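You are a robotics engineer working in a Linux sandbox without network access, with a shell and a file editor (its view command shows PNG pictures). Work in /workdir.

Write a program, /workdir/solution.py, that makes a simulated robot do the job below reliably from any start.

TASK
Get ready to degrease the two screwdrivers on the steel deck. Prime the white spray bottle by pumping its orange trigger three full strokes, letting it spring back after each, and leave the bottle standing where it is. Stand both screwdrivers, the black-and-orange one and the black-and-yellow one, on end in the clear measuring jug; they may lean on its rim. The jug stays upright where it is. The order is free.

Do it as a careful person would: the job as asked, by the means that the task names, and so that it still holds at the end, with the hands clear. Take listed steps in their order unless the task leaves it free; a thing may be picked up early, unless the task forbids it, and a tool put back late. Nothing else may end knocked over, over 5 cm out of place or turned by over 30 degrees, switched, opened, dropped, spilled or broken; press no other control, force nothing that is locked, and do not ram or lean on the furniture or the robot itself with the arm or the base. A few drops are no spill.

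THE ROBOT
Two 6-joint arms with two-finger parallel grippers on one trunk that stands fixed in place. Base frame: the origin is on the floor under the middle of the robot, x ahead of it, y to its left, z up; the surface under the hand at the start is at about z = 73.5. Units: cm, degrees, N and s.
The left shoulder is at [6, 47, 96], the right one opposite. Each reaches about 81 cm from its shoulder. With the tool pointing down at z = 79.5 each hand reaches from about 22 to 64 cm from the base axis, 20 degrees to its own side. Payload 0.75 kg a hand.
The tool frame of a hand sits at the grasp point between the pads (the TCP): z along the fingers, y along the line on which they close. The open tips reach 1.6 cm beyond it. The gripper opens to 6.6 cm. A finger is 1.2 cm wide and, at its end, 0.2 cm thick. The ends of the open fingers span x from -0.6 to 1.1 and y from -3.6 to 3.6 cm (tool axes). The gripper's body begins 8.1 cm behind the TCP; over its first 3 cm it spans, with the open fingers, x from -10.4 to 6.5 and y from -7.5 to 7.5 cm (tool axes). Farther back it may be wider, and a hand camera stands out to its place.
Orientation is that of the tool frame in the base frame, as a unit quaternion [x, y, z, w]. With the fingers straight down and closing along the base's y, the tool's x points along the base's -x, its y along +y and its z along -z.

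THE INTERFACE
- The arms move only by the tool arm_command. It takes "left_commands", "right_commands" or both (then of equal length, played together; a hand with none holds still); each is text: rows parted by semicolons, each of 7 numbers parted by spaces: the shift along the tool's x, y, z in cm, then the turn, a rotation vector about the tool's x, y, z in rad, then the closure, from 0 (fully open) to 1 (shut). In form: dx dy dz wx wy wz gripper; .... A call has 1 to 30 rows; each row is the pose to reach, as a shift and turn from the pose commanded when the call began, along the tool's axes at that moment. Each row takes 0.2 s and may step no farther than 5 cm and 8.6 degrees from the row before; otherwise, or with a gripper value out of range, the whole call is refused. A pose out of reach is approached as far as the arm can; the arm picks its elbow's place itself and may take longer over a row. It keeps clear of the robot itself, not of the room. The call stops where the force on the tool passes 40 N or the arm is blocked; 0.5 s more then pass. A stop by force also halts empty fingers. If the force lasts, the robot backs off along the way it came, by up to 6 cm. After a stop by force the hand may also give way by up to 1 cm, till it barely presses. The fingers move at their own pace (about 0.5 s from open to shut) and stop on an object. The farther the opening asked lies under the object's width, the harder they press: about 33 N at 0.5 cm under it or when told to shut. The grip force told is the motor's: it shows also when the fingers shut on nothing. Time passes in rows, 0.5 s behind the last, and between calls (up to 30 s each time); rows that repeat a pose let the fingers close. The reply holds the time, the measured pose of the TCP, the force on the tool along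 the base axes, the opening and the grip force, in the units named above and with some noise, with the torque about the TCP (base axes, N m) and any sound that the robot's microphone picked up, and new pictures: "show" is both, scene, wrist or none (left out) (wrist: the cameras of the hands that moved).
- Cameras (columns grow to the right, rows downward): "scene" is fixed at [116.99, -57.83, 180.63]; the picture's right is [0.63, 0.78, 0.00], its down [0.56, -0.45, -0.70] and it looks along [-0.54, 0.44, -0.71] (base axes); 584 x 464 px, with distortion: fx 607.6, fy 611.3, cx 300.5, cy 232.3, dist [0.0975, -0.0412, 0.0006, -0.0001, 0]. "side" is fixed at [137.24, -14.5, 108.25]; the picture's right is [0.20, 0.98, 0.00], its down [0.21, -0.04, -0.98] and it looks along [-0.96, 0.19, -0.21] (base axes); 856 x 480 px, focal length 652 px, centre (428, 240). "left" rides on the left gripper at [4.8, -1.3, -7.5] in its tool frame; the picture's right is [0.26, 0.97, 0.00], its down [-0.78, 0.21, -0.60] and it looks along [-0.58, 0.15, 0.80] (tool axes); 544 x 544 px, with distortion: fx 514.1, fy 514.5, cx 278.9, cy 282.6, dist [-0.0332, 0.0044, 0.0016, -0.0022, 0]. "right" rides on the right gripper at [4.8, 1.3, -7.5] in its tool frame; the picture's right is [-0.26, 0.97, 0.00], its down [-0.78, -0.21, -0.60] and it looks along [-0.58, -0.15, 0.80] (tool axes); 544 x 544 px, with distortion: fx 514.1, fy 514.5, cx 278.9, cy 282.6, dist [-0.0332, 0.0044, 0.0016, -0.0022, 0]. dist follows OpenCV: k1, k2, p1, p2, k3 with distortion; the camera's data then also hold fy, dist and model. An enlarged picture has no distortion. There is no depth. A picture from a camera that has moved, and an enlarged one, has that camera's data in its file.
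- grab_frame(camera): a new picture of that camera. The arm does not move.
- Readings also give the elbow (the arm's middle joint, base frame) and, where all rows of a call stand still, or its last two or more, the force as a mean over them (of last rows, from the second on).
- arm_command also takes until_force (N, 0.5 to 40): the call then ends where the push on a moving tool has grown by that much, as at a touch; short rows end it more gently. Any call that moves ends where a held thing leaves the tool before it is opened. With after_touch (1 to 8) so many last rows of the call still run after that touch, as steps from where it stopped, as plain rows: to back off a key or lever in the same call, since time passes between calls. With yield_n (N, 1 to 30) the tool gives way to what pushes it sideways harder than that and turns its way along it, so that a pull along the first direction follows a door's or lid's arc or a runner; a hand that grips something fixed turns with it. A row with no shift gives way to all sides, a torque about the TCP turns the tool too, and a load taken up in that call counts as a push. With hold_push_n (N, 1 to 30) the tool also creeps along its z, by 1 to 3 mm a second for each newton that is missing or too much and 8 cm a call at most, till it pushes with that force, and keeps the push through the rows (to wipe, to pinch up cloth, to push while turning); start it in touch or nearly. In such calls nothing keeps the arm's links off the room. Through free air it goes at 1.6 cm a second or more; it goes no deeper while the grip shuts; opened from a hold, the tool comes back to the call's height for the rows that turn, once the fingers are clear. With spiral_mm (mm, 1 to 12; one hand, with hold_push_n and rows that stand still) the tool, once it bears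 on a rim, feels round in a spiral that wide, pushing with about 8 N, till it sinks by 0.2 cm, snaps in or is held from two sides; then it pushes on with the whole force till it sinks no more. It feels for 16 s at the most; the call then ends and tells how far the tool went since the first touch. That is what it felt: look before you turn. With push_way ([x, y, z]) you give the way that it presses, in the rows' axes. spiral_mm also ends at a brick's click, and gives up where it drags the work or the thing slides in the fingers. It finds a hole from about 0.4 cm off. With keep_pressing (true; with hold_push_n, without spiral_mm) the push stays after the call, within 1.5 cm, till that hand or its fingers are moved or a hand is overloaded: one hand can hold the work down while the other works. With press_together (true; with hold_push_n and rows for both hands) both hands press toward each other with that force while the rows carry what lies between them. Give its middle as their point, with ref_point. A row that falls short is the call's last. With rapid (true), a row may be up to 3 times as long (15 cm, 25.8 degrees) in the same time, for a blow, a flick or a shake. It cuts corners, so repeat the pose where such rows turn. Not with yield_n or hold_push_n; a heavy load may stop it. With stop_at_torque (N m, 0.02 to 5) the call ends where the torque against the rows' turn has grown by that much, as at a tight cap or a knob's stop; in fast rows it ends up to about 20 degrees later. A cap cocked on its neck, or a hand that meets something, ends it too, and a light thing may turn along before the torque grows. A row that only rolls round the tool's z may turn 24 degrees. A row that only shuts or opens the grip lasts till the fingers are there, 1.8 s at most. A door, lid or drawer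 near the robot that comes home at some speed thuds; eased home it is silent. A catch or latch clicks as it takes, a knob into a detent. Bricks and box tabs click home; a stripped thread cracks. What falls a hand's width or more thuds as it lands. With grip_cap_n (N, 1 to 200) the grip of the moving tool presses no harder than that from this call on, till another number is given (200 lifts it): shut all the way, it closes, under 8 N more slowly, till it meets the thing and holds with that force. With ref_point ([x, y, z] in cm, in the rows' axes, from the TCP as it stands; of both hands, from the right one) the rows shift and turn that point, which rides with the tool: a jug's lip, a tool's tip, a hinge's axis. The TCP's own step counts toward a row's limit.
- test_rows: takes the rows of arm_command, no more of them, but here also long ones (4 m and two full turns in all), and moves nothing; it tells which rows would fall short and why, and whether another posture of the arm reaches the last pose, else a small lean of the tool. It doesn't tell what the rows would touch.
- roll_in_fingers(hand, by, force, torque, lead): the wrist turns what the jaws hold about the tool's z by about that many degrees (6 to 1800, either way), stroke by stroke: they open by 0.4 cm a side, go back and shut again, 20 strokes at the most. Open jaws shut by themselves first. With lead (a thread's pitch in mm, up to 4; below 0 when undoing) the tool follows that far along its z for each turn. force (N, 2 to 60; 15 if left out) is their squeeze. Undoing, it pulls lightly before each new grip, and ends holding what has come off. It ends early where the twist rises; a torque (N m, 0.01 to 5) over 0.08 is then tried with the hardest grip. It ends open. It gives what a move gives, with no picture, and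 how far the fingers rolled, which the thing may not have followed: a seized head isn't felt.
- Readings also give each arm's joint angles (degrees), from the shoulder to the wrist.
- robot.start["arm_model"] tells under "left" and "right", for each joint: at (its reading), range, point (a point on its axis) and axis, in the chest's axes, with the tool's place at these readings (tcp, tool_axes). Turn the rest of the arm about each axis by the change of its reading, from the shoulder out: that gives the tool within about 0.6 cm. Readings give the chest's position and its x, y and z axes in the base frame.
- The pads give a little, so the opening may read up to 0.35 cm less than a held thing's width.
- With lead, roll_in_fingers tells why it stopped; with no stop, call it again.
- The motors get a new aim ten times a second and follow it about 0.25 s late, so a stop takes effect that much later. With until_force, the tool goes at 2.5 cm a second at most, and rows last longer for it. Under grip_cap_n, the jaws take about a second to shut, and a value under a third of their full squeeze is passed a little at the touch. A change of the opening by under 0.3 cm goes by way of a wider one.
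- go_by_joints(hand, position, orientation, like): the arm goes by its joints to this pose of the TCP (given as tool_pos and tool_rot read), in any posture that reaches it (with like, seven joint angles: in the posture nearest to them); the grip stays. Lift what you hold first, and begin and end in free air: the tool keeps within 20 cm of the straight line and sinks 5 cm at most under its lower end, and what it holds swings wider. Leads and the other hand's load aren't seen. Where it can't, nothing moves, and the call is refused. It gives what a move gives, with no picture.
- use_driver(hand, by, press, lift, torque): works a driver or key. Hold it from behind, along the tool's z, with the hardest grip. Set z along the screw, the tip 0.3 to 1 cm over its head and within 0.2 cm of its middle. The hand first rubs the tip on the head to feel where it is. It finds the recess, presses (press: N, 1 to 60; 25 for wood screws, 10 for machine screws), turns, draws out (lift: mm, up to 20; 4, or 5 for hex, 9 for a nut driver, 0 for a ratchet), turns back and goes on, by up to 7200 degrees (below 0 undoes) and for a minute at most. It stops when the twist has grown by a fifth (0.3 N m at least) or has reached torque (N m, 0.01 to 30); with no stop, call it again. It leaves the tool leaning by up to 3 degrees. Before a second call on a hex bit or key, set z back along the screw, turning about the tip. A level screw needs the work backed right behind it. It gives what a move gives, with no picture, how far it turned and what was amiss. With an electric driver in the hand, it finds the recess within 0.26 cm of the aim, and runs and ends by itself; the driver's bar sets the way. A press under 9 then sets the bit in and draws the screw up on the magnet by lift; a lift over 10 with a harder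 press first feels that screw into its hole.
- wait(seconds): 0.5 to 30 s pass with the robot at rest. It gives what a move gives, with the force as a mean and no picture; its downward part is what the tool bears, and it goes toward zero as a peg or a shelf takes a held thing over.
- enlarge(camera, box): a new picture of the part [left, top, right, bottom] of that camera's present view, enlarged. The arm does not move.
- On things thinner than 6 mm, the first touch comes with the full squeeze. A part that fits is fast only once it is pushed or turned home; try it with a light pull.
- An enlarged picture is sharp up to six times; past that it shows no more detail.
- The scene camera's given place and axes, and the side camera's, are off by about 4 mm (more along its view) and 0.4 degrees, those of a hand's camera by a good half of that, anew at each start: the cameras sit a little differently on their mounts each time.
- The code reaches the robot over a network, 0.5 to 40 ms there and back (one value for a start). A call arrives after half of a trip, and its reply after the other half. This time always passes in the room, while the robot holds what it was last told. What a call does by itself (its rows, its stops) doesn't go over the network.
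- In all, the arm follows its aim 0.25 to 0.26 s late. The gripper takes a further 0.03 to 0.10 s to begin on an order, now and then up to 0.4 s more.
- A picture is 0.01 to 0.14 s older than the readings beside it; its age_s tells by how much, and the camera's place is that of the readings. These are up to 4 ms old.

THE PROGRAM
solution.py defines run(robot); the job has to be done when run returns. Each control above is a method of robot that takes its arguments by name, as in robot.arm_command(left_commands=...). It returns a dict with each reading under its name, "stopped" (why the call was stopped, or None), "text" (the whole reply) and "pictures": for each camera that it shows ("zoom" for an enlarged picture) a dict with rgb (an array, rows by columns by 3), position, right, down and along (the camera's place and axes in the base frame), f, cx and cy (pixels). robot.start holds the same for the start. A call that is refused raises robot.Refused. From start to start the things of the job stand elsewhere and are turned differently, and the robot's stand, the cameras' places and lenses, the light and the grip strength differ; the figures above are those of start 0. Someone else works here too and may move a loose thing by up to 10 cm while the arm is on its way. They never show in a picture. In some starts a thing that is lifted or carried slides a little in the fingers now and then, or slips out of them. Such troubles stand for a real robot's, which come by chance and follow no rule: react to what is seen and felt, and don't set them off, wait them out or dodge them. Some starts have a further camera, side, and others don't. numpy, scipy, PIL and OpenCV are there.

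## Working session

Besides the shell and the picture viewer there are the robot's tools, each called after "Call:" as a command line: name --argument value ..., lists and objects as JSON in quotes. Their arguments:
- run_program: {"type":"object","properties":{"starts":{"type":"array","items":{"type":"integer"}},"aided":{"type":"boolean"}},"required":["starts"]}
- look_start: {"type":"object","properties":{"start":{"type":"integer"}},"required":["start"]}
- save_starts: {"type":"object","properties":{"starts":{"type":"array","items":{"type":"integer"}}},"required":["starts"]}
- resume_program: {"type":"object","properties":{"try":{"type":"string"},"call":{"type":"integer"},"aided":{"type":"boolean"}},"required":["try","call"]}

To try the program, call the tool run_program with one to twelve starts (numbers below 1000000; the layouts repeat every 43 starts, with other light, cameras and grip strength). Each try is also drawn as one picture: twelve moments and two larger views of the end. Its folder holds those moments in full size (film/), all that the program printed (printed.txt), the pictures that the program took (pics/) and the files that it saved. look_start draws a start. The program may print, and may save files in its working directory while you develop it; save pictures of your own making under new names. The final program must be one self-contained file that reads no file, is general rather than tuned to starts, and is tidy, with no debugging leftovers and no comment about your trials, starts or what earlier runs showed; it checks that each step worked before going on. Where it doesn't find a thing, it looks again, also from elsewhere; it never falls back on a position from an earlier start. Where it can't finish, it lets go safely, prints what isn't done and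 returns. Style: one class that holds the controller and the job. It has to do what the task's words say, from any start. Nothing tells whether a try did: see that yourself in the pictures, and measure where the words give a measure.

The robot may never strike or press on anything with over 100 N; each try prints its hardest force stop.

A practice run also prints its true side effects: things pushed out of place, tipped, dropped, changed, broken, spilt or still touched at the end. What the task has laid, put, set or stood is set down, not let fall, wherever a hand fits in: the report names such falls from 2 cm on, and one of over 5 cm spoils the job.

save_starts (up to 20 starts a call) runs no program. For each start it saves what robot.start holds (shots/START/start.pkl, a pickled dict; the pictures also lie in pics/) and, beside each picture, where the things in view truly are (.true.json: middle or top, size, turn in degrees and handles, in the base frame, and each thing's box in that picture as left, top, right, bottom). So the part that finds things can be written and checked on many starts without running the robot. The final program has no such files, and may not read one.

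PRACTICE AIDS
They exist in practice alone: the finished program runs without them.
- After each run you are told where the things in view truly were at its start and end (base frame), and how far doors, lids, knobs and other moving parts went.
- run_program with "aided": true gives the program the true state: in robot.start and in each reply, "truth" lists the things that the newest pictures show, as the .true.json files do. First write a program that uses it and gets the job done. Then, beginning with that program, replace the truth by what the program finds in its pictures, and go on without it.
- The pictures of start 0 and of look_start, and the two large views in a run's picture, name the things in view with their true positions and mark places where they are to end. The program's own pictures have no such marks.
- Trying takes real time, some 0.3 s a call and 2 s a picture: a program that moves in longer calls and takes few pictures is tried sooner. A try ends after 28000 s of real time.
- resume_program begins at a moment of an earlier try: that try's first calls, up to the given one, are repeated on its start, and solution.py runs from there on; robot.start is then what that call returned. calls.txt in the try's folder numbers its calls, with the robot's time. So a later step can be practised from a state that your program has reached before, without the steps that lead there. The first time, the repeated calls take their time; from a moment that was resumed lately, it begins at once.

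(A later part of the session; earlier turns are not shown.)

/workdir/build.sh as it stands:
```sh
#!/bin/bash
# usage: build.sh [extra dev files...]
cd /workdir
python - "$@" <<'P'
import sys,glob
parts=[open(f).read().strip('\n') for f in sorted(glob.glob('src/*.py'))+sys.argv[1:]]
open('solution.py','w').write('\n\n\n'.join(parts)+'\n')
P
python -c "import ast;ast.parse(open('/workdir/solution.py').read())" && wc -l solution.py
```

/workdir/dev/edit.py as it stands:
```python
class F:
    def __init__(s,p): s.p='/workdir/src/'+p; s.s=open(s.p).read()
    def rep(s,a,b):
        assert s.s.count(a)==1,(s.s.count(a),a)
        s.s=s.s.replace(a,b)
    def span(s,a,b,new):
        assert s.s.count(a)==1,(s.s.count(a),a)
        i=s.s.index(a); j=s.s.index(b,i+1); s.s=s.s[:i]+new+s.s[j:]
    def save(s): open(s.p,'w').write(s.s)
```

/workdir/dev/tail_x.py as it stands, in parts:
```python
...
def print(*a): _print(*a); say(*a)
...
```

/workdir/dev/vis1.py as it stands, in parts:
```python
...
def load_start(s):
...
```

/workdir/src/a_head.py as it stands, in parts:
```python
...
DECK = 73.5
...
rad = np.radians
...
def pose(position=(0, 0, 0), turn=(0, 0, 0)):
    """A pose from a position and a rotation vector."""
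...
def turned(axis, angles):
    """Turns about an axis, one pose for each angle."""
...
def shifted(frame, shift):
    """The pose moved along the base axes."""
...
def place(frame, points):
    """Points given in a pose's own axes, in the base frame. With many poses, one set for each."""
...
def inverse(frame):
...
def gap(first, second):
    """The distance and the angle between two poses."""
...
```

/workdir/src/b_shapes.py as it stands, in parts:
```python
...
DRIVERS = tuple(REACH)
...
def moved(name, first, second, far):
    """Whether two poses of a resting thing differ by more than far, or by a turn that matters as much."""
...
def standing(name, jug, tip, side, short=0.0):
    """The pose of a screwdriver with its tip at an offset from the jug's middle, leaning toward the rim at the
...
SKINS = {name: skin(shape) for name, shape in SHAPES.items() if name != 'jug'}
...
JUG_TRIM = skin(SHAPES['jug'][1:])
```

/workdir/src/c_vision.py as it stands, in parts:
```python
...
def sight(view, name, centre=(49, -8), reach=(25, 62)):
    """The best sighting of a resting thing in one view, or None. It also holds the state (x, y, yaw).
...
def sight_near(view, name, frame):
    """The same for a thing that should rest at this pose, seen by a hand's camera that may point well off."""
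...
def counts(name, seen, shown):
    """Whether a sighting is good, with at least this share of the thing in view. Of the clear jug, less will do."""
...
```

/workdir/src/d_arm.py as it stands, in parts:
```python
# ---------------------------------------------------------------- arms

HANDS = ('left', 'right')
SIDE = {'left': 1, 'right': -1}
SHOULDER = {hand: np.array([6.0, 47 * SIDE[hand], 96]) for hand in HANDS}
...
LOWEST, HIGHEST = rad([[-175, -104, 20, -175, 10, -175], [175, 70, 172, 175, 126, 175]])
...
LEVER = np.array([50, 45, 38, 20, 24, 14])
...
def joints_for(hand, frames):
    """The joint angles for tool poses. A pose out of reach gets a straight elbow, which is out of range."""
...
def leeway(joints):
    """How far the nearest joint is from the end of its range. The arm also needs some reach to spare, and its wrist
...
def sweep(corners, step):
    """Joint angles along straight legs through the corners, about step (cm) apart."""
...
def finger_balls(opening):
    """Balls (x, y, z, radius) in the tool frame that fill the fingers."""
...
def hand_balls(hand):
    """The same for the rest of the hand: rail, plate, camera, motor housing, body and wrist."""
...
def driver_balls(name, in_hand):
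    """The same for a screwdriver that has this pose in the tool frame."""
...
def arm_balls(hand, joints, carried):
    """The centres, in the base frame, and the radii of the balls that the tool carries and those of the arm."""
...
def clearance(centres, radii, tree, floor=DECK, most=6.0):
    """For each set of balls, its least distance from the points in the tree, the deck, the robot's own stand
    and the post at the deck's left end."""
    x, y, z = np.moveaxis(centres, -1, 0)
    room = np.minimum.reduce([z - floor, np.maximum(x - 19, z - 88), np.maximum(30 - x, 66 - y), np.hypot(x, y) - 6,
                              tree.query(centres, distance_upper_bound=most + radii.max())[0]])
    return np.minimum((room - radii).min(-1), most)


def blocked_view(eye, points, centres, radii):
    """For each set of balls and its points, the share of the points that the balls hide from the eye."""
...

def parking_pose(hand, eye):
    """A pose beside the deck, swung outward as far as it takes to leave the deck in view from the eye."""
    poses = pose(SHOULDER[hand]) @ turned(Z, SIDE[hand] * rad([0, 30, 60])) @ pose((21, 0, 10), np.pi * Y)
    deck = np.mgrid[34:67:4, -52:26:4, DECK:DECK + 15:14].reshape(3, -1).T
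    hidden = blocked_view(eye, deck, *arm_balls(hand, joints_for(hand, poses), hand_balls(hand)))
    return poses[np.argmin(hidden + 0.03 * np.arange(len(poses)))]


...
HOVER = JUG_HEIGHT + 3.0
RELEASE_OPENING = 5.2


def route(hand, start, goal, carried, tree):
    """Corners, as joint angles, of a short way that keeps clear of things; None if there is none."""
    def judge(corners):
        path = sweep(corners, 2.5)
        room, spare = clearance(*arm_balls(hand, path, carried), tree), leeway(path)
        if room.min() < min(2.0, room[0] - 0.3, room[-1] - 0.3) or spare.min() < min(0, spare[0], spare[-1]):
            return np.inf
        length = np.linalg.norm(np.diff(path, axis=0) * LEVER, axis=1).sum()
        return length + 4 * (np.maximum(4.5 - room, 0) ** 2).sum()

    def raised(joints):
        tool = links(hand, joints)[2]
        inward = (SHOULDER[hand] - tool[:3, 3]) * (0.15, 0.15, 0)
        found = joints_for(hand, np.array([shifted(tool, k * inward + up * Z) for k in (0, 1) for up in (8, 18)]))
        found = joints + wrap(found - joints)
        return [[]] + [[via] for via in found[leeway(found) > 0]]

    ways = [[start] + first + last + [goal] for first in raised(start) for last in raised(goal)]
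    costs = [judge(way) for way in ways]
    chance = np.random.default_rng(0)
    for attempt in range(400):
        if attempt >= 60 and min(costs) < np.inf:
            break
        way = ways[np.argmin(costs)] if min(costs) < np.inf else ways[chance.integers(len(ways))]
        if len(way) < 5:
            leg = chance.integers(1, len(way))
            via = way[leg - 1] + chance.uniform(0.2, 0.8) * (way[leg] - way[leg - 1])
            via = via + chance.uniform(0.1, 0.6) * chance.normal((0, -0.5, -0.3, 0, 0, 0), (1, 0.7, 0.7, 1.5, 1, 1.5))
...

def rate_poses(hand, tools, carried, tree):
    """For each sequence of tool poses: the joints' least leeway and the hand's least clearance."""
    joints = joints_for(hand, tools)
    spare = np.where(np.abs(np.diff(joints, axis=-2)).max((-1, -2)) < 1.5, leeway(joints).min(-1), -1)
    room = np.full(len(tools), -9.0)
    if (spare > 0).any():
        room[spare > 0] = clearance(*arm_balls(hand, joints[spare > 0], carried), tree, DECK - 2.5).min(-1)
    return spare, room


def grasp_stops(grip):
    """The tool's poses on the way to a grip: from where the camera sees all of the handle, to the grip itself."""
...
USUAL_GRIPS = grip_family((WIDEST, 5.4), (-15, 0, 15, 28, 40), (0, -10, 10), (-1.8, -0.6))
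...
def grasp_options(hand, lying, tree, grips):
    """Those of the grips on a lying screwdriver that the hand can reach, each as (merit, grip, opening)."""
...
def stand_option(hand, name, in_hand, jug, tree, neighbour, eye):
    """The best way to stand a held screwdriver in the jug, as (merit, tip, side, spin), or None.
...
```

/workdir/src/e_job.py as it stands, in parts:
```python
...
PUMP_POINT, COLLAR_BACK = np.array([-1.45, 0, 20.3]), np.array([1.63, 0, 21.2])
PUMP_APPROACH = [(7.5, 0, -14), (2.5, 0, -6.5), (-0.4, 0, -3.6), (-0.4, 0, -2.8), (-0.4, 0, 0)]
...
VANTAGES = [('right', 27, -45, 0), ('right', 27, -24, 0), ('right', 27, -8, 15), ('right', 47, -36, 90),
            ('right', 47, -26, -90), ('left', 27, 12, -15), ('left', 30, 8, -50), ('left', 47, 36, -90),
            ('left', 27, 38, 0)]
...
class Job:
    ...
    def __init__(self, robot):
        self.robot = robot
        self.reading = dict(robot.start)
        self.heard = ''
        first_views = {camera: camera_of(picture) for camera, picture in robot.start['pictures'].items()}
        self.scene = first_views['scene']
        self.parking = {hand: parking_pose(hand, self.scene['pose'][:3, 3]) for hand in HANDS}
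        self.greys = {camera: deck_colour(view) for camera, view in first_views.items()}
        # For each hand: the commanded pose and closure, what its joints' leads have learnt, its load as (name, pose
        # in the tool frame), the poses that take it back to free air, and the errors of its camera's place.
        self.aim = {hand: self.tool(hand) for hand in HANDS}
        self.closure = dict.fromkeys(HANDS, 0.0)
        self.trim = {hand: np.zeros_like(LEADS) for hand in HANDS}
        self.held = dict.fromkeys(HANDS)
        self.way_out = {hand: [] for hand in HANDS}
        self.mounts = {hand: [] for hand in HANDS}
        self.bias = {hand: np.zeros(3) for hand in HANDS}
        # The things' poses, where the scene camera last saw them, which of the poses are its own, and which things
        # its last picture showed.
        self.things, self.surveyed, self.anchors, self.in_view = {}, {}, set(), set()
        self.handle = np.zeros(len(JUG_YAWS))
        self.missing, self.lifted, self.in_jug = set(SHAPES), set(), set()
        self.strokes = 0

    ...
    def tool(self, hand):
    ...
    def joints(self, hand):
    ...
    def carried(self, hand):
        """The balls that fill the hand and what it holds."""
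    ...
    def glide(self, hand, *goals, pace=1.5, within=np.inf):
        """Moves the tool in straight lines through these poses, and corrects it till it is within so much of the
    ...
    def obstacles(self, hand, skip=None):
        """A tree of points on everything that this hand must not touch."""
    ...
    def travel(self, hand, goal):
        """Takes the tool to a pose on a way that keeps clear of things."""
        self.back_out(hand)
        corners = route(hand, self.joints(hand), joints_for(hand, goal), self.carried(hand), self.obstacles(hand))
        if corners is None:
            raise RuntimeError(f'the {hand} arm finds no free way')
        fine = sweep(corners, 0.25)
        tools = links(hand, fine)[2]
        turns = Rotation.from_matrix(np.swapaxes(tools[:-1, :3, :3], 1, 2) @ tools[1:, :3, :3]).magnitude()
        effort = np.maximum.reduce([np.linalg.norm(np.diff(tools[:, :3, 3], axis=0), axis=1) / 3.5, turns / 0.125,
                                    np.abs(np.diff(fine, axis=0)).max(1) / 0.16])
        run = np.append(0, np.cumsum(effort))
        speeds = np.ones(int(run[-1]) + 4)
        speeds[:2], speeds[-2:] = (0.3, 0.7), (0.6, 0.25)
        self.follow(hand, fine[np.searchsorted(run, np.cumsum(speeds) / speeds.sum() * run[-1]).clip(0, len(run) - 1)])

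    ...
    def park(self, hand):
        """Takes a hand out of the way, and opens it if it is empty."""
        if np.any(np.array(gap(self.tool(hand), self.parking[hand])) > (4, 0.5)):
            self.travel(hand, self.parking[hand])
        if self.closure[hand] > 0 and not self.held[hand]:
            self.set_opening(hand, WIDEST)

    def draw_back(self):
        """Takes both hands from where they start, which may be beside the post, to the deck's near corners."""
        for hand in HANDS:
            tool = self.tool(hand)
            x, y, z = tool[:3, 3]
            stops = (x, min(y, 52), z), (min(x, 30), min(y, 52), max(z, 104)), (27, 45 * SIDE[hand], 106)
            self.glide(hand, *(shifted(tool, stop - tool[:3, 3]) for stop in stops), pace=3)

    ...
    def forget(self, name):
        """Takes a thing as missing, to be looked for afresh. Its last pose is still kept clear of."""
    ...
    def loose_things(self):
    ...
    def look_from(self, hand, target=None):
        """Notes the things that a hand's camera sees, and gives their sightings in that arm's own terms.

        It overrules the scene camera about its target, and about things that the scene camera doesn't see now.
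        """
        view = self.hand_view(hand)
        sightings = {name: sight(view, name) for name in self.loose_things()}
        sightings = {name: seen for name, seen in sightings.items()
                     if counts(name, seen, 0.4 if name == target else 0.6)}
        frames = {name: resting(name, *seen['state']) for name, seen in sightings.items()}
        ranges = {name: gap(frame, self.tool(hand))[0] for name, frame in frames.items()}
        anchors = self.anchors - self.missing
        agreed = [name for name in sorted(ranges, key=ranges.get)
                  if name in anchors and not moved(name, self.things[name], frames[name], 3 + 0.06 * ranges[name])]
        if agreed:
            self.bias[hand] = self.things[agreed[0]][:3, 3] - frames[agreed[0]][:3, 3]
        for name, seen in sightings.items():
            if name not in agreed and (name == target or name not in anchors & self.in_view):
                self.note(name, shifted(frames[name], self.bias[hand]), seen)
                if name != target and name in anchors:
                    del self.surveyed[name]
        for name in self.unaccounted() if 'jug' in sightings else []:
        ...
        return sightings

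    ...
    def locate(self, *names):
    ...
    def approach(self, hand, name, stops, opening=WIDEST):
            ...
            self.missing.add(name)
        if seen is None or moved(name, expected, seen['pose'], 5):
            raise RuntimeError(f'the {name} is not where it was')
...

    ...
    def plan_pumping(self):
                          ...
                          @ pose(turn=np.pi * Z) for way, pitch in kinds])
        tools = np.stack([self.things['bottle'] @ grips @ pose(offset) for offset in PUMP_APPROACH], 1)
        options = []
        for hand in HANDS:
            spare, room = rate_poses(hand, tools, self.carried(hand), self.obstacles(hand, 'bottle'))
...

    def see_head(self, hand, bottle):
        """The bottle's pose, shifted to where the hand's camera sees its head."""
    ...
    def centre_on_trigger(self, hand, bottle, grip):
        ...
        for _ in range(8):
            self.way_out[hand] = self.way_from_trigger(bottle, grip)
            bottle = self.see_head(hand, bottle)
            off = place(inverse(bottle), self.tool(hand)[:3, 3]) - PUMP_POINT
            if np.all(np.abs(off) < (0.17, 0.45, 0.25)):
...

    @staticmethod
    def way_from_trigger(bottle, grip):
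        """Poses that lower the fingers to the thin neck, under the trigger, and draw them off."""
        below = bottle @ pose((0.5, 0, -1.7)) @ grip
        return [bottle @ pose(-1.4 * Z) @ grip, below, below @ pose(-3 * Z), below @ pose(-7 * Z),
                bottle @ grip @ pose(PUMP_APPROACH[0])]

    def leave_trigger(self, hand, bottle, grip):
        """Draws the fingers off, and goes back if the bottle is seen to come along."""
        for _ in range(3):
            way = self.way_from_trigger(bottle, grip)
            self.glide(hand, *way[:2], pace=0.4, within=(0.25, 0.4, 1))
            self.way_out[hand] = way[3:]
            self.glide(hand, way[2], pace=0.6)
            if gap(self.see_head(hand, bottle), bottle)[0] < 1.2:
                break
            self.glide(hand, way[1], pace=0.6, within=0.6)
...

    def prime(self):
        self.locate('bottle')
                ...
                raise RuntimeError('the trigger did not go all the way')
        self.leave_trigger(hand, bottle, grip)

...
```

```bash
cd /workdir && cat > /tmp/e4.py <<'P'
exec(open('/workdir/dev/edit.py').read())
f=F('d_arm.py')
f.rep('np.maximum(30 - x, 66 - y)','np.maximum(32 - x, 66 - y)')
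f.rep('''    poses = pose(SHOULDER[hand]) @ turned(Z, SIDE[hand] * rad([0, 30, 60])) @ pose((21, 0, 10), np.pi * Y)
''','''    poses = np.array([pose(SHOULDER[hand], SIDE[hand] * rad(swing) * Z) @ pose((out, 0, 10), np.pi * Y)
                      for swing, out in ((0, 21), (30, 17), (60, 17))])
''')
f.save()
f=F('e_job.py')
f.rep('''        sightings = {name: sight(view, name) for name in self.loose_things()}
''','''        sightings = {name: sight(view, name) for name in self.loose_things()}
        if target and not counts(target, sightings[target], 0.4):
            sightings[target] = sight_near(view, target, self.things[target])
''')
f.rep('''        agreed = [name for name in sorted(ranges, key=ranges.get)
                  if name in anchors and not moved(name, self.things[name], frames[name], 3 + 0.06 * ranges[name])]
''','''        doubts = {name: 3 + (0.12 if name in self.in_view else 0.06) * ranges[name] for name in ranges}
        agreed = [name for name in sorted(ranges, key=ranges.get)
                  if name in anchors and not moved(name, self.things[name], frames[name], doubts[name])]
''')
f.rep('''        if seen is None or moved(name, expected, seen['pose'], 5):''','''        if seen is None or moved(name, expected, self.things[name], 4.5):''')
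f.rep('''        tools = np.stack([self.things['bottle'] @ grips @ pose(offset) for offset in PUMP_APPROACH], 1)
        options = []
''','''        bottle, options = self.things['bottle'], []
        tools = np.array([[bottle @ grip @ pose(offset) for offset in PUMP_APPROACH]
                          + self.way_from_trigger(bottle, grip) for grip in grips])
''')
f.span('''    @staticmethod
    def way_from_trigger''','''    def prime(self)''','''    @staticmethod
    def way_from_trigger(bottle, grip):
        """Poses that lower the fingers to the thin neck, well under the trigger, and draw them off."""
        below = bottle @ pose((0.7, 0, -2.3)) @ grip
        return [bottle @ pose(-1.4 * Z) @ grip, below, shifted(below @ pose(-3.5 * Z), -0.8 * Z), below @ pose(-7 * Z),
                bottle @ grip @ pose(PUMP_APPROACH[0])]

    def leave_trigger(self, hand):
        """Draws the fingers off once they are low enough, and finds where the bottle now stands."""
        way, self.way_out[hand] = self.way_out[hand][:2], self.way_out[hand][2:]
        self.glide(hand, *way, pace=0.4, within=(0.25, 0.4, 1))
        self.park(hand)
        self.forget('bottle')
        self.locate('bottle')

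''')
f.rep('self.leave_trigger(hand, bottle, grip)','self.leave_trigger(hand)')
f.rep('''            self.way_out[hand] = self.way_from_trigger(bottle, grip)
            bottle = self.see_head(hand, bottle)
''','''            self.way_out[hand] = self.way_from_trigger(bottle, grip)
            bottle = self.see_head(hand, bottle)
''')
f.save()
P
python3 /tmp/e4.py && ./build.sh && cat > dev/t_park2.py <<'P'
exec(open('/workdir/dev/logs.py').read())
def tree(T,skip=()):
    return cKDTree(np.vstack([place(F,SKINS[n]) for n,F in T.items() if n not in skip]+[place(T['jug'],JUG_TRIM)]))
for s in range(33):
    if s==6: continue
    d,T=load_start(s); eye=np.array(d['pictures']['scene']['position'])
    P={h:parking_pose(h,eye) for h in HANDS}
    if abs(P['left'][0,3]-27)>1 or abs(P['right'][0,3]-27)>1: print(s,eye.round(),P['left'][:3,3],P['right'][:3,3])
for s in (24,2,9,13):
  d,T=load_start(s); tr=tree(T)
  for h in HANDS:
    car=np.vstack([finger_balls(6.6),hand_balls(h)])
    for sw in (30,60):
        P=pose(SHOULDER[h], SIDE[h] * rad(sw) * Z) @ pose((17, 0, 10), np.pi * Y)
        goals=[pose((x, y, 106), rad(way) * Z) @ pose(turn=np.pi * Y) for hh,x,y,way in VANTAGES if hh==h]
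        if h=='left': goals.append(T['bottle']@pose(PUMP_POINT, -np.pi / 2 * Z) @ pose(turn=(np.pi / 2) * Y)@ pose(turn=np.pi * Z)@pose(PUMP_APPROACH[0]))
        for n in DRIVERS:
            o=grasp_options(h,T[n],tree(T,[n]),USUAL_GRIPS)
            if o: goals.append(T[n]@grasp_stops(max(o,key=lambda x:x[0])[1])[0])
        out=[]
        for g in goals:
            for a,b in ((P,g),(g,P)):
                r=route(h,joints_for(h,a),joints_for(h,b),car,tr)
                out.append('X' if r is None else '%d/%.0f'%(len(r),clearance(*arm_balls(h,sweep(r,2),car),tr).min()))
        print(s,h,sw,'leeway %.0f'%np.degrees(leeway(joints_for(h,P))),*out)
P
python3 dev/t_park2.py
```

```text
1486 solution.py
24 [  3.  77. 168.] [ 14.5   61.72 106.  ] [ 27. -47. 106.]
24 left 30 leeway 16 3/3 3/3 3/3 3/3 3/3 3/3 2/3 2/3 3/3 3/3 5/1 5/1
24 left 60 leeway 16 5/4 4/3 5/2 4/3 5/3 4/3 5/5 5/5 4/3 5/2 5/1 X
24 right 30 leeway 16 2/6 2/6 2/6 2/6 2/6 2/6 2/6 2/6 2/6 2/6 2/6 2/6
24 right 60 leeway 16 2/6 2/6 2/6 2/6 2/6 2/6 2/6 2/6 2/6 2/6 2/6 2/6
2 left 30 leeway 16 3/3 3/3 3/3 3/3 3/3 3/3 2/3 2/3 3/3 3/3 3/3 3/3
2 left 60 leeway 16 5/4 4/3 5/2 4/3 5/3 4/3 5/5 5/5 5/3 5/4 5/2 5/2
2 right 30 leeway 16 2/6 2/6 2/6 2/6 2/6 2/6 2/6 2/6 2/6 2/6 2/6 2/6 3/6 3/6
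2 right 60 leeway 16 2/6 2/6 2/6 2/6 2/6 2/6 2/6 2/6 2/6 2/6 2/6 2/6 3/6 3/6
9 left 30 leeway 16 3/3 3/3 3/3 3/3 3/3 3/3 2/3 2/3 3/3 3/3 3/3 3/3
9 left 60 leeway 16 5/4 4/3 5/2 4/3 5/3 4/3 5/5 5/5 4/3 5/2 X 5/3
9 right 30 leeway 16 2/6 2/6 2/6 2/6 2/6 2/6 2/6 2/6 2/6 2/6 2/6 2/6
9 right 60 leeway 16 2/6 2/6 2/6 2/6 2/6 2/6 2/6 2/6 2/6 2/6 2/6 2/6
13 left 30 leeway 16 3/3 3/3 3/3 3/3 3/3 3/3 2/3 2/3 3/3 3/3 2/3 3/3
13 left 60 leeway 16 5/4 4/3 5/2 4/3 5/3 4/3 5/5 5/5 5/3 5/4 5/2 5/3
13 right 30 leeway 16 2/6 2/6 2/6 2/6 2/6 2/6 2/6 2/6 2/6 2/6 2/6 2/6 2/6 2/6
13 right 60 leeway 16 2/6 2/6 2/6 2/6 2/6 2/6 2/6 2/6 2/6 2/6 2/6 2/6 2/5 2/5
```

```bash
cd /workdir && cat > /tmp/e5.py <<'P'
exec(open('/workdir/dev/edit.py').read())
f=F('d_arm.py')
f.span('def parking_pose(','# ------','''def parking_poses(hand, eye):
    """A pose at the deck's near corner and, if the arm hides the deck from the eye there, one farther out."""
    poses = np.array([pose(SHOULDER[hand], SIDE[hand] * rad(swing) * Z) @ pose((out, 0, 10), np.pi * Y)
                      for swing, out in ((0, 21), (30, 17), (60, 17))])
    deck = np.mgrid[34:67:4, -52:26:4, DECK:DECK + 15:14].reshape(3, -1).T
    hidden = blocked_view(eye, deck, *arm_balls(hand, joints_for(hand, poses), hand_balls(hand)))
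    return poses[sorted({0, np.argmin(hidden + 0.03 * np.arange(len(poses)))})]


''')
f.rep('''RELEASE_OPENING = 5.2
''','''RELEASE_OPENING = 5.2
BLOCKED = 1e5
''')
f.rep('''def route(hand, start, goal, carried, tree):''','''def route(hand, start, goal, carried, tree, chance):''')
f.span('''        if room.min() < min(2.0''','''    def raised(''','''        lack = (np.maximum(min(2.0, room[0] - 0.3, room[-1] - 0.3) - room, 0).sum()
                + 20 * np.maximum(min(0, spare[0], spare[-1]) - spare, 0).sum())
        length = np.linalg.norm(np.diff(path, axis=0) * LEVER, axis=1).sum()
        return length + 4 * (np.maximum(4.5 - room, 0) ** 2).sum() + (lack > 0) * BLOCKED + 50 * lack

''')
f.span('''    chance = np.random.default_rng(0)''','''def rate_poses(''','''    for attempt in range(600):
        if attempt >= 60 and min(costs) < BLOCKED:
            break
        way = list(ways[np.argmin(costs)])
        if len(way) > 4:
            del way[chance.integers(1, len(way) - 1)]
        leg = chance.integers(1, len(way))
        via = way[leg - 1] + chance.uniform(0.2, 0.8) * (way[leg] - way[leg - 1])
        via = via + chance.uniform(0.1, 0.6) * chance.normal((0, -0.5, -0.3, 0, 0, 0), (1, 0.7, 0.7, 1.5, 1, 1.5))
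        ways.append(way[:leg] + [np.clip(via, LOWEST + 0.05, HIGHEST - 0.05)] + way[leg:])
        costs.append(judge(ways[-1]) + 3 * (len(way) - 1))
    return ways[np.argmin(costs)] if min(costs) < BLOCKED else None


''')
f.save()
f=F('e_job.py')
f.rep('parking_pose(hand','parking_poses(hand')
f.rep('''        self.heard = ''
        first''','''        self.heard = ''
        self.chance = np.random.default_rng(0)
        first''')
f.rep('''        corners = route(hand, self.joints(hand), joints_for(hand, goal), self.carried(hand), self.obstacles(hand))
''','''        corners = route(hand, self.joints(hand), joints_for(hand, goal), self.carried(hand), self.obstacles(hand),
                        self.chance)
''')
f.rep('''        if np.any(np.array(gap(self.tool(hand), self.parking[hand])) > (4, 0.5)):
            self.travel(hand, self.parking[hand])
''','''        corner, *farther = self.parking[hand]
        if np.any(np.array(gap(self.tool(hand), self.parking[hand][-1])) > (4, 0.5)):
            self.travel(hand, corner)
            if farther:
                self.way_out[hand] = [corner]
                self.glide(hand, *farther, pace=3)
''')
f.rep('''(27, 45 * SIDE[hand], 106)''','''self.parking[hand][0, :3, 3]''')
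f.save()
P
python3 /tmp/e5.py && ./build.sh && cat > dev/t_route.py <<'P'
exec(open('/workdir/dev/logs.py').read())
import time
new_route=route
src=open('/workdir/bak/src_run014/d_arm.py').read(); exec(src[src.index('def route('):src.index('def rate_poses(')]); old_route=route
def tree(T,skip=()):
    return cKDTree(np.vstack([place(F,SKINS[n]) for n,F in T.items() if n not in skip]+[place(T['jug'],JUG_TRIM)]))
R=[]; rng=np.random.default_rng(0)
for s in range(int(sys.argv[1]),33,2):
    if s==6: continue
    d,T=load_start(s); eye=np.array(d['pictures']['scene']['position']); pairs=[]
    for h in HANDS:
        car=np.vstack([finger_balls(6.6),hand_balls(h)]); P=parking_poses(h,eye)[0]
        if h=='left':
            g=T['bottle']@pose(PUMP_POINT, -np.pi / 2 * Z) @ pose(turn=(np.pi / 2) * Y)@ pose(turn=np.pi * Z)@pose(PUMP_APPROACH[0]); pairs.append((h,P,g,car,tree(T)))
        for n in DRIVERS:
            tr=tree(T,[n]); o=sorted(grasp_options(h,T[n],tr,USUAL_GRIPS),key=lambda x:-x[0])
            for m,g,op in o[:1]+o[len(o)//3:len(o)//3+1]:
                pairs.append((h,P,T[n]@grasp_stops(g)[0],car,tree(T)))
                st=stand_option(h,n,inverse(g),T['jug'],tr,None,eye)
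                if st:
                    D=standing(n,T['jug'],st[1],st[2],1.5)@turned(X,st[3])
                    pairs.append((h,shifted(T[n]@g,8*Z),shifted(D@g,HOVER*Z),np.vstack([finger_balls(3.2),hand_balls(h),driver_balls(n,inverse(g))]),tr))
                    pairs.append((h,shifted(D@g@pose(-7*Z),2.8*Z),P,car,cKDTree(np.vstack([tr.data,place(D,SKINS[n])]))))
    for h,a,b,car,tr in pairs:
        row=[]
        for fn,ex in ((old_route,()),(new_route,(rng,))):
            t0=time.time(); r=fn(h,joints_for(h,a),joints_for(h,b),car,tr,*ex); dt=time.time()-t0
            if r is None: row+=[-9,0,dt]; continue
            p=sweep(r,1); row+=[clearance(*arm_balls(h,p,car),tr).min(),len(p),dt]
        R.append(row)
        if row[0]==-9 or row[3]==-9: print(s,h,np.round(row,1))
R=np.array(R); ok=(R[:,0]>-9)&(R[:,3]>-9); print(len(R),(R[:,0]==-9).sum(),(R[:,3]==-9).sum()); print(np.percentile(R[ok],[2,10,50,90,98],axis=0).round(1))
P
(python3 dev/t_route.py 0 > /tmp/a.txt 2>&1 & python3 dev/t_route.py 1 > /tmp/b.txt 2>&1; wait); cat /tmp/a.txt /tmp/b.txt
```

```text
1493 solution.py
244 0 0
[[  2.1  45.9   0.1   2.1  45.9   0.1]
 [  3.4  56.    0.2   3.4  56.    0.1]
 [  4.7  78.    0.2   4.7  78.    0.2]
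 [  6.  105.1   0.4   6.  105.1   0.4]
 [  6.  144.8   0.5   6.  121.1   0.4]]
240 0 0
[[  2.   43.3   0.1   2.   43.3   0.1]
 [  3.6  56.9   0.2   3.6  56.9   0.2]
 [  4.8  76.    0.2   4.8  76.    0.2]
 [  6.  100.    0.3   6.  100.    0.4]
 [  6.  116.2   0.5   6.  115.2   0.5]]
```

```bash
cd /workdir && python3 - <<'P'
exec(open('/workdir/dev/edit.py').read())
f=F('d_arm.py')
f.rep('length + 4 * (np.maximum(4.5 - room, 0) ** 2).sum()','length + 3 * (np.maximum(5.5 - room, 0) ** 2).sum()')
f.save()
P
./build.sh dev/tail.py
```

```text
1587 solution.py
```

Call:
run_program --starts '[2,30,24,17,31,32,44,48,52,60,67,73]' --aided true

```text
start 2: the program ran to its end; ended at 193 s after 170 calls; force stops 0; side effects: none; picture: runs/016_start2/film.png
truly, at the start (base frame, cm): spray bottle trigger middle [51.5, 12.1, 96.0], turned to -0.0 degrees (shut 0.0, open 20.0); cross screwdriver middle [45.6, -28.7, 75.0], turned 155.0 degrees; flat screwdriver middle [38.3, -10.6, 75.0], turned -91.0 degrees; camera light switch middle [37.6, 76.6, 102.0], turned to 25.0 degrees (shut -25.0, open 25.0); tape measure middle [41.5, -42.9, 76.8], turned 90.0 degrees; measuring jug middle [52.6, -9.1, 80.7], turned -174.0 degrees; block battery middle [79.7, -38.3, 74.4], turned 90.0 degrees; block battery middle [79.8, -41.1, 74.4], turned 90.0 degrees; block battery middle [79.8, -43.9, 74.4], turned 90.0 degrees; block battery middle [79.7, -46.7, 74.4], turned 90.0 degrees; block battery middle [82.0, -31.4, 74.4], turned 84.0 degrees; block battery middle [82.3, -28.6, 74.4], turned 85.0 degrees; block battery middle [82.5, -25.8, 74.4], turned 84.0 degrees; block battery middle [82.9, -23.0, 74.4], turned 84.0 degrees
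truly, at the end (base frame, cm): spray bottle trigger middle [51.3, 11.8, 96.0], turned to -0.0 degrees (shut 0.0, open 20.0); cross screwdriver middle [53.9, -7.5, 82.7], turned -21.0 degrees; flat screwdriver middle [51.7, -11.2, 84.3], turned -3.0 degrees; camera light switch middle [37.6, 76.6, 102.0], turned to 25.0 degrees (shut -25.0, open 25.0); tape measure middle [41.5, -42.9, 76.8], turned 90.0 degrees
truly, parts that move: spray bottle trigger turns from 0 (shut) to 20 (open) degrees: -0 at the start, -0 to 20 on the way, -0 at the end; camera light switch turns from -25 (shut) to 25 (open) degrees: 25 at the start, 25 to 25 on the way, 25 at the end
#14 searched ['bottle', 'jug', 'orange', 'yellow', 'tape m'] missing set()
#63 pick orange right m 34.6 way -1 tilt 15 roll 0 g -2.0 o 6.6
#77 slid [-0.   0.1 -0.5] [ 1. 19.  3.]
#120 pick yellow right m 31.5 way -1 tilt 0 roll 10 g -1.8 o 6.6
Done.

start 30: the program ran to its end; ended at 246 s after 204 calls; force stops 0; side effects: none; picture: runs/016_start30/film.png
truly, at the start (base frame, cm): spray bottle trigger middle [51.5, 12.1, 96.0], turned to -0.0 degrees (shut 0.0, open 20.0); cross screwdriver middle [42.1, -22.5, 75.0], turned -169.0 degrees; flat screwdriver middle [34.0, -2.2, 75.0], turned 96.0 degrees; measuring jug middle [50.7, -7.8, 80.7], turned 98.0 degrees; tape measure middle [41.5, -33.9, 76.8], turned 90.0 degrees; spray bottle middle [51.5, 15.7, 87.0], turned 90.0 degrees
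truly, at the end (base frame, cm): spray bottle trigger middle [51.3, 11.3, 96.0], turned to -0.0 degrees (shut 0.0, open 20.0); cross screwdriver middle [50.2, -11.3, 83.5], turned 88.0 degrees; jug top [51.1, -9.0, 73.9], turned 99.0 degrees; flat screwdriver middle [50.5, -6.2, 84.3], turned -81.0 degrees; camera light switch middle [37.6, 76.6, 102.0], turned to 25.0 degrees (shut -25.0, open 25.0); tape measure middle [41.5, -33.9, 76.8], turned 90.0 degrees
truly, parts that move: spray bottle trigger turns from 0 (shut) to 20 (open) degrees: -0 at the start, -0 to 20 on the way, -0 at the end; camera light switch turns from -25 (shut) to 25 (open) degrees: 25 at the start, 25 to 25 on the way, 25 at the end
#14 searched ['bottle', 'jug', 'orange', 'yellow', 'tape m'] missing set()
#68 pick orange right m 28.8 way -1 tilt -15 roll 0 g -1.6 o 6.6
#123 pick yellow right m 34.1 way -1 tilt 15 roll 0 g -2.0 o 6.6
Trouble: the yellow screwdriver was lost from sight.
  (at #132 in stand)
#139 pick yellow right m 33.9 way -1 tilt 15 roll 0 g -2.0 o 6.6
Trouble: the yellow screwdriver is not where it was.
  (at #146 in stand)
#152 pick yellow right m 34.3 way -1 tilt 15 roll 0 g -2.0 o 6.6
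Done.

start 24: the program ran to its end; ended at 252 s after 195 calls; force stops 0; side effects: none; picture: runs/016_start24/film.png
truly, at the start (base frame, cm): spray bottle trigger middle [51.5, 17.1, 96.0], turned to -0.0 degrees (shut 0.0, open 20.0); cross screwdriver middle [51.3, -29.2, 75.0], turned -117.0 degrees; flat screwdriver middle [42.3, 9.5, 75.0], turned -171.0 degrees; camera light switch middle [37.6, 81.6, 102.0], turned to 25.0 degrees (shut -25.0, open 25.0); measuring jug middle [44.1, -5.2, 80.7], turned -156.0 degrees; tape measure middle [41.5, -36.6, 76.8], turned 90.0 degrees
truly, at the end (base frame, cm): spray bottle trigger middle [51.4, 16.6, 96.0], turned to -0.0 degrees (shut 0.0, open 20.0); cross screwdriver middle [46.5, -5.9, 82.8], turned 169.0 degrees; flat screwdriver middle [44.5, -2.6, 83.9], turned -56.0 degrees; camera light switch middle [37.6, 81.6, 102.0], turned to 25.0 degrees (shut -25.0, open 25.0); tape measure middle [41.5, -36.6, 76.8], turned 90.0 degrees
truly, parts that move: spray bottle trigger turns from 0 (shut) to 20 (open) degrees: -0 at the start, -0 to 20 on the way, -0 at the end; camera light switch turns from -25 (shut) to 25 (open) degrees: 25 at the start, 25 to 25 on the way, 25 at the end
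#18 searched ['bottle', 'jug', 'orange', 'yellow', 'tape m'] missing set()
#77 pick orange right m 33.9 way -1 tilt 0 roll 0 g -1.8 o 6.6
#135 pick yellow left m 22.7 way -1 tilt -15 roll 0 g -0.4 o 6.6
Done.

start 17: the program ran to its end; ended at 212 s after 185 calls; force stops 1, the hardest at 40 N; side effects: none; picture: runs/016_start17/film.png
truly, at the start (base frame, cm): spray bottle trigger middle [56.5, 7.1, 96.0], turned to -0.0 degrees (shut 0.0, open 20.0); cross screwdriver middle [66.0, -30.6, 75.0], turned -87.0 degrees; flat screwdriver middle [45.0, -19.9, 75.0], turned 167.0 degrees; spray bottle middle [56.5, 10.7, 87.0], turned 90.0 degrees; tape measure middle [51.2, -42.0, 76.8], turned 90.0 degrees; measuring jug middle [64.2, -9.5, 80.7], turned 90.0 degrees
truly, at the end (base frame, cm): spray bottle trigger middle [57.2, 6.8, 96.0], turned to -0.0 degrees (shut 0.0, open 20.0); cross screwdriver middle [62.7, -10.9, 82.9], turned -69.0 degrees; flat screwdriver middle [61.9, -13.1, 83.5], turned 5.0 degrees; tape measure middle [51.2, -42.0, 76.8], turned 90.0 degrees
truly, parts that move: spray bottle trigger turns from 0 (shut) to 20 (open) degrees: -0 at the start, -0 to 20 on the way, -0 at the end
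#59 pick orange right m 27.0 way -1 tilt -15 roll 9 g -1.6 o 6.6
#72 STOP stopped in row 14 (right hand): the force on the tool passed its limit at 40 N (the readings are from after th
Trouble: the right arm was stopped: stopped in row 14 (right hand): the force on the tool passed its limit at 40 N (the readings are from after the stop); the commanded pose is now the measured one.
  (at #72 in stand)
#115 pick yellow right m 33.0 way -1 tilt 0 roll 0 g -1.8 o 6.6
Trouble: the yellow screwdriver was lost from sight.
  (at #124 in stand)
#131 pick yellow right m 30.3 way -1 tilt 0 roll -10 g -1.8 o 6.6
Done.

start 31: the program ran to its end; ended at 207 s after 181 calls; force stops 0; side effects: none; picture: runs/016_start31/film.png
truly, at the start (base frame, cm): spray bottle trigger middle [51.5, 12.1, 96.0], turned to -0.0 degrees (shut 0.0, open 20.0); cross screwdriver middle [57.0, -48.1, 75.0], turned -131.0 degrees; jug top [57.4, -23.1, 73.9], turned -91.0 degrees; flat screwdriver middle [43.0, -24.3, 75.0], turned -84.0 degrees; measuring jug middle [57.4, -24.6, 80.7], turned -91.0 degrees; tape measure middle [41.5, -52.2, 76.8], turned 90.0 degrees
truly, at the end (base frame, cm): spray bottle trigger middle [51.0, 11.8, 96.0], turned to -0.0 degrees (shut 0.0, open 20.0); cross screwdriver middle [55.4, -22.5, 83.5], turned -57.0 degrees; jug top [57.6, -22.9, 73.9], turned -90.0 degrees; flat screwdriver middle [56.2, -25.9, 84.0], turned 35.0 degrees; tape measure middle [41.5, -52.2, 76.8], turned 90.0 degrees
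truly, parts that move: spray bottle trigger turns from 0 (shut) to 20 (open) degrees: -0 at the start, -0 to 20 on the way, -0 at the end
#57 pick orange right m 32.8 way -1 tilt 0 roll 0 g -1.8 o 6.6
#113 pick yellow right m 35.2 way -1 tilt 15 roll 0 g -2.0 o 6.6
Trouble: the yellow screwdriver was lost from sight.
  (at #122 in stand)
#129 pick yellow right m 34.1 way -1 tilt 15 roll 9 g -2.1 o 6.6
Done.

start 32: the program ran to its end; ended at 184 s after 168 calls; force stops 0; side effects: none; picture: runs/016_start32/film.png
truly, at the start (base frame, cm): spray bottle trigger middle [51.5, 12.1, 96.0], turned to -0.0 degrees (shut 0.0, open 20.0); cross screwdriver middle [56.7, -50.2, 75.0], turned 26.0 degrees; flat screwdriver middle [32.8, -13.4, 75.0], turned 105.0 degrees; measuring jug middle [56.8, -27.0, 80.7], turned -25.0 degrees; tape measure middle [41.5, -54.2, 76.8], turned 90.0 degrees
truly, at the end (base frame, cm): spray bottle trigger middle [51.4, 11.4, 96.0], turned to -0.0 degrees (shut 0.0, open 20.0); cross screwdriver middle [55.6, -29.0, 83.8], turned 130.0 degrees; flat screwdriver middle [57.1, -25.0, 84.1], turned -166.0 degrees; tape measure middle [41.5, -54.2, 76.8], turned 90.0 degrees; measuring jug middle [56.8, -27.0, 80.7], turned -25.0 degrees
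truly, parts that move: spray bottle trigger turns from 0 (shut) to 20 (open) degrees: -0 at the start, -0 to 20 on the way, -0 at the end
#64 pick orange right m 33.9 way -1 tilt 0 roll 0 g -1.8 o 6.6
#115 pick yellow right m 35.4 way -1 tilt 15 roll 0 g -2.0 o 6.6
Done.

start 44: the program ran to its end; ended at 187 s after 166 calls; force stops 0; side effects: none; picture: runs/016_start44/film.png
truly, at the start (base frame, cm): spray bottle trigger middle [51.5, 7.1, 96.0], turned to -0.0 degrees (shut 0.0, open 20.0); cross screwdriver middle [48.9, -46.9, 75.0], turned -77.0 degrees; flat screwdriver middle [33.3, -17.4, 75.0], turned -92.0 degrees; camera light switch middle [37.6, 71.6, 102.0], turned to 25.0 degrees (shut -25.0, open 25.0); measuring jug middle [55.3, -20.3, 80.7], turned -13.0 degrees; tape measure middle [41.5, -54.3, 76.8], turned 90.0 degrees
truly, at the end (base frame, cm): spray bottle trigger middle [51.5, 6.0, 96.0], turned to -0.0 degrees (shut 0.0, open 20.0); cross screwdriver middle [53.1, -19.2, 83.0], turned -115.0 degrees; flat screwdriver middle [52.8, -22.9, 84.2], turned 49.0 degrees; tape measure middle [41.5, -54.3, 76.8], turned 90.0 degrees
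truly, parts that move: spray bottle trigger turns from 0 (shut) to 20 (open) degrees: -0 at the start, -0 to 20 on the way, -0 at the end; camera light switch turns from -25 (shut) to 25 (open) degrees: 25 at the start, 25 to 25 on the way, 25 at the end
#10 searched ['bottle', 'jug', 'orange', 'yellow', 'tape m'] missing set()
#65 pick orange right m 35.1 way -1 tilt 15 roll 0 g -2.0 o 6.6
#115 pick yellow right m 33.1 way -1 tilt 15 roll 0 g -2.0 o 6.6
Done.

start 48: the program ran to its end; ended at 193 s after 170 calls; force stops 0; side effects: none; picture: runs/016_start48/film.png
truly, at the start (base frame, cm): spray bottle trigger middle [51.5, 12.1, 96.0], turned to -0.0 degrees (shut 0.0, open 20.0); cross screwdriver middle [51.8, -28.2, 75.0], turned -168.0 degrees; flat screwdriver middle [34.0, -2.8, 75.0], turned -117.0 degrees; measuring jug middle [52.2, -8.5, 80.7], turned -168.0 degrees; tape measure middle [35.4, -37.0, 76.8], turned 90.0 degrees
truly, at the end (base frame, cm): spray bottle trigger middle [51.4, 11.9, 96.0], turned to -0.0 degrees (shut 0.0, open 20.0); cross screwdriver middle [52.6, -5.2, 83.8], turned -116.0 degrees; jug top [53.9, -7.9, 73.9], turned -165.0 degrees; flat screwdriver middle [51.2, -9.3, 84.1], turned 19.0 degrees; tape measure middle [35.4, -37.0, 76.8], turned 90.0 degrees
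truly, parts that move: spray bottle trigger turns from 0 (shut) to 20 (open) degrees: -0 at the start, -0 to 20 on the way, -0 at the end
#10 searched ['bottle', 'jug', 'orange', 'yellow', 'tape m'] missing set()
#60 pick orange right m 31.5 way 1 tilt 0 roll 0 g -1.8 o 6.6
#116 pick yellow left m 32.8 way -1 tilt 15 roll 0 g -2.0 o 6.6
Done.

start 52: the program ran to its end; ended at 192 s after 173 calls; force stops 0; side effects: none; picture: runs/016_start52/film.png
truly, at the start (base frame, cm): spray bottle trigger middle [51.5, 17.1, 96.0], turned to -0.0 degrees (shut 0.0, open 20.0); cross screwdriver middle [57.1, -27.6, 75.0], turned 1.0 degrees; jug top [59.4, 4.3, 73.9], turned -86.0 degrees; flat screwdriver middle [36.9, 9.7, 75.0], turned 171.0 degrees; camera light switch middle [37.6, 81.6, 102.0], turned to 25.0 degrees (shut -25.0, open 25.0); tape measure middle [41.5, -38.6, 76.8], turned 90.0 degrees; measuring jug middle [59.5, 2.8, 80.7], turned -86.0 degrees; spray bottle middle [51.5, 20.7, 87.0], turned 90.0 degrees
truly, at the end (base frame, cm): spray bottle trigger middle [51.2, 16.4, 96.0], turned to -0.0 degrees (shut 0.0, open 20.0); cross screwdriver middle [59.5, 3.9, 82.9], turned 138.0 degrees; flat screwdriver middle [56.5, 4.8, 83.7], turned 31.0 degrees; tape measure middle [41.5, -38.6, 76.8], turned 90.0 degrees; spray bottle middle [51.4, 20.1, 87.0], turned 88.0 degrees
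truly, parts that move: spray bottle trigger turns from 0 (shut) to 20 (open) degrees: -0 at the start, -0 to 20 on the way, -0 at the end; camera light switch turns from -25 (shut) to 25 (open) degrees: 25 at the start, 25 to 25 on the way, 25 at the end
#61 pick orange right m 34.2 way -1 tilt 15 roll 0 g -2.0 o 6.6
#119 pick yellow left m 29.1 way -1 tilt -15 roll 0 g -1.6 o 6.6
Done.

start 60: the program ran to its end; ended at 291 s after 236 calls; force stops 0; side effects: none; picture: runs/016_start60/film.png
truly, at the start (base frame, cm): spray bottle trigger middle [56.5, 7.1, 96.0], turned to -0.0 degrees (shut 0.0, open 20.0); cross screwdriver middle [66.0, -30.6, 75.0], turned -87.0 degrees; flat screwdriver middle [45.0, -19.9, 75.0], turned 167.0 degrees; tape measure middle [51.2, -42.0, 76.8], turned 90.0 degrees; measuring jug middle [64.2, -9.5, 80.7], turned 90.0 degrees
truly, at the end (base frame, cm): spray bottle trigger middle [56.9, 6.6, 96.0], turned to -0.0 degrees (shut 0.0, open 20.0); cross screwdriver middle [63.3, -12.5, 82.8], turned -17.0 degrees; flat screwdriver middle [64.7, -13.9, 83.8], turned 68.0 degrees; tape measure middle [51.0, -42.4, 76.8], turned 91.0 degrees
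truly, parts that move: spray bottle trigger turns from 0 (shut) to 20 (open) degrees: -0 at the start, -0 to 20 on the way, -0 at the end
#12 searched ['bottle', 'jug', 'orange', 'yellow', 'tape m'] missing set()
#67 pick orange right m 26.0 way -1 tilt -15 roll 17 g -1.5 o 5.4
#125 pick yellow right m 33.1 way -1 tilt 0 roll 0 g -1.8 o 6.6
Trouble: the yellow screwdriver was lost from sight.
  (at #134 in stand)
#141 pick yellow right m -17.8 way -1 tilt -15 roll 0 g 1.2 o 5.4
#180 pick yellow right m 35.0 way -1 tilt 15 roll 0 g -2.0 o 6.6
Done.

start 67: the program ran to its end; ended at 196 s after 171 calls; force stops 0; side effects: none; picture: runs/016_start67/film.png
truly, at the start (base frame, cm): spray bottle trigger middle [51.4, 17.1, 96.0], turned to -0.0 degrees (shut 0.0, open 20.0); cross screwdriver middle [51.3, -29.2, 75.0], turned -117.0 degrees; flat screwdriver middle [42.3, 9.5, 75.0], turned -171.0 degrees; measuring jug middle [44.1, -5.2, 80.7], turned -156.0 degrees; tape measure middle [41.5, -36.6, 76.8], turned 90.0 degrees
truly, at the end (base frame, cm): spray bottle trigger middle [51.2, 16.6, 96.0], turned to -0.0 degrees (shut 0.0, open 20.0); cross screwdriver middle [45.3, -5.6, 82.9], turned 7.0 degrees; flat screwdriver middle [44.3, -1.4, 84.1], turned -33.0 degrees; tape measure middle [41.5, -36.6, 76.8], turned 90.0 degrees; spray bottle middle [51.3, 20.3, 87.0], turned 87.0 degrees
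truly, parts that move: spray bottle trigger turns from 0 (shut) to 20 (open) degrees: -0 at the start, -0 to 20 on the way, -0 at the end
#61 pick orange right m 33.7 way -1 tilt 0 roll 0 g -1.8 o 6.6
#118 pick yellow left m 25.3 way -1 tilt -15 roll 0 g -0.4 o 6.6
Done.

start 73: the program ran to its end; ended at 210 s after 172 calls; force stops 0; side effects: none; picture: runs/016_start73/film.png
truly, at the start (base frame, cm): spray bottle trigger middle [51.5, 12.1, 96.0], turned to -0.0 degrees (shut 0.0, open 20.0); cross screwdriver middle [42.1, -22.5, 75.0], turned -169.0 degrees; flat screwdriver middle [34.0, -2.2, 75.0], turned 96.0 degrees; camera light switch middle [37.6, 76.6, 102.0], turned to 25.0 degrees (shut -25.0, open 25.0); tape measure middle [41.5, -33.9, 76.8], turned 90.0 degrees; measuring jug middle [50.7, -7.8, 80.7], turned 98.0 degrees
truly, at the end (base frame, cm): spray bottle trigger middle [51.4, 11.6, 96.0], turned to -0.0 degrees (shut 0.0, open 20.0); cross screwdriver middle [51.4, -8.5, 82.9], turned -166.0 degrees; flat screwdriver middle [48.7, -10.4, 84.1], turned 41.0 degrees; tape measure middle [41.5, -33.9, 76.8], turned 90.0 degrees
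truly, parts that move: spray bottle trigger turns from 0 (shut) to 20 (open) degrees: -0 at the start, -0 to 20 on the way, -0 at the end; camera light switch turns from -25 (shut) to 25 (open) degrees: 25 at the start, 25 to 25 on the way, 25 at the end
#61 pick orange right m 27.5 way -1 tilt -15 roll -9 g -1.6 o 6.6
#118 pick yellow right m 32.4 way -1 tilt 27 roll 0 g -2.2 o 6.6
Done.
```

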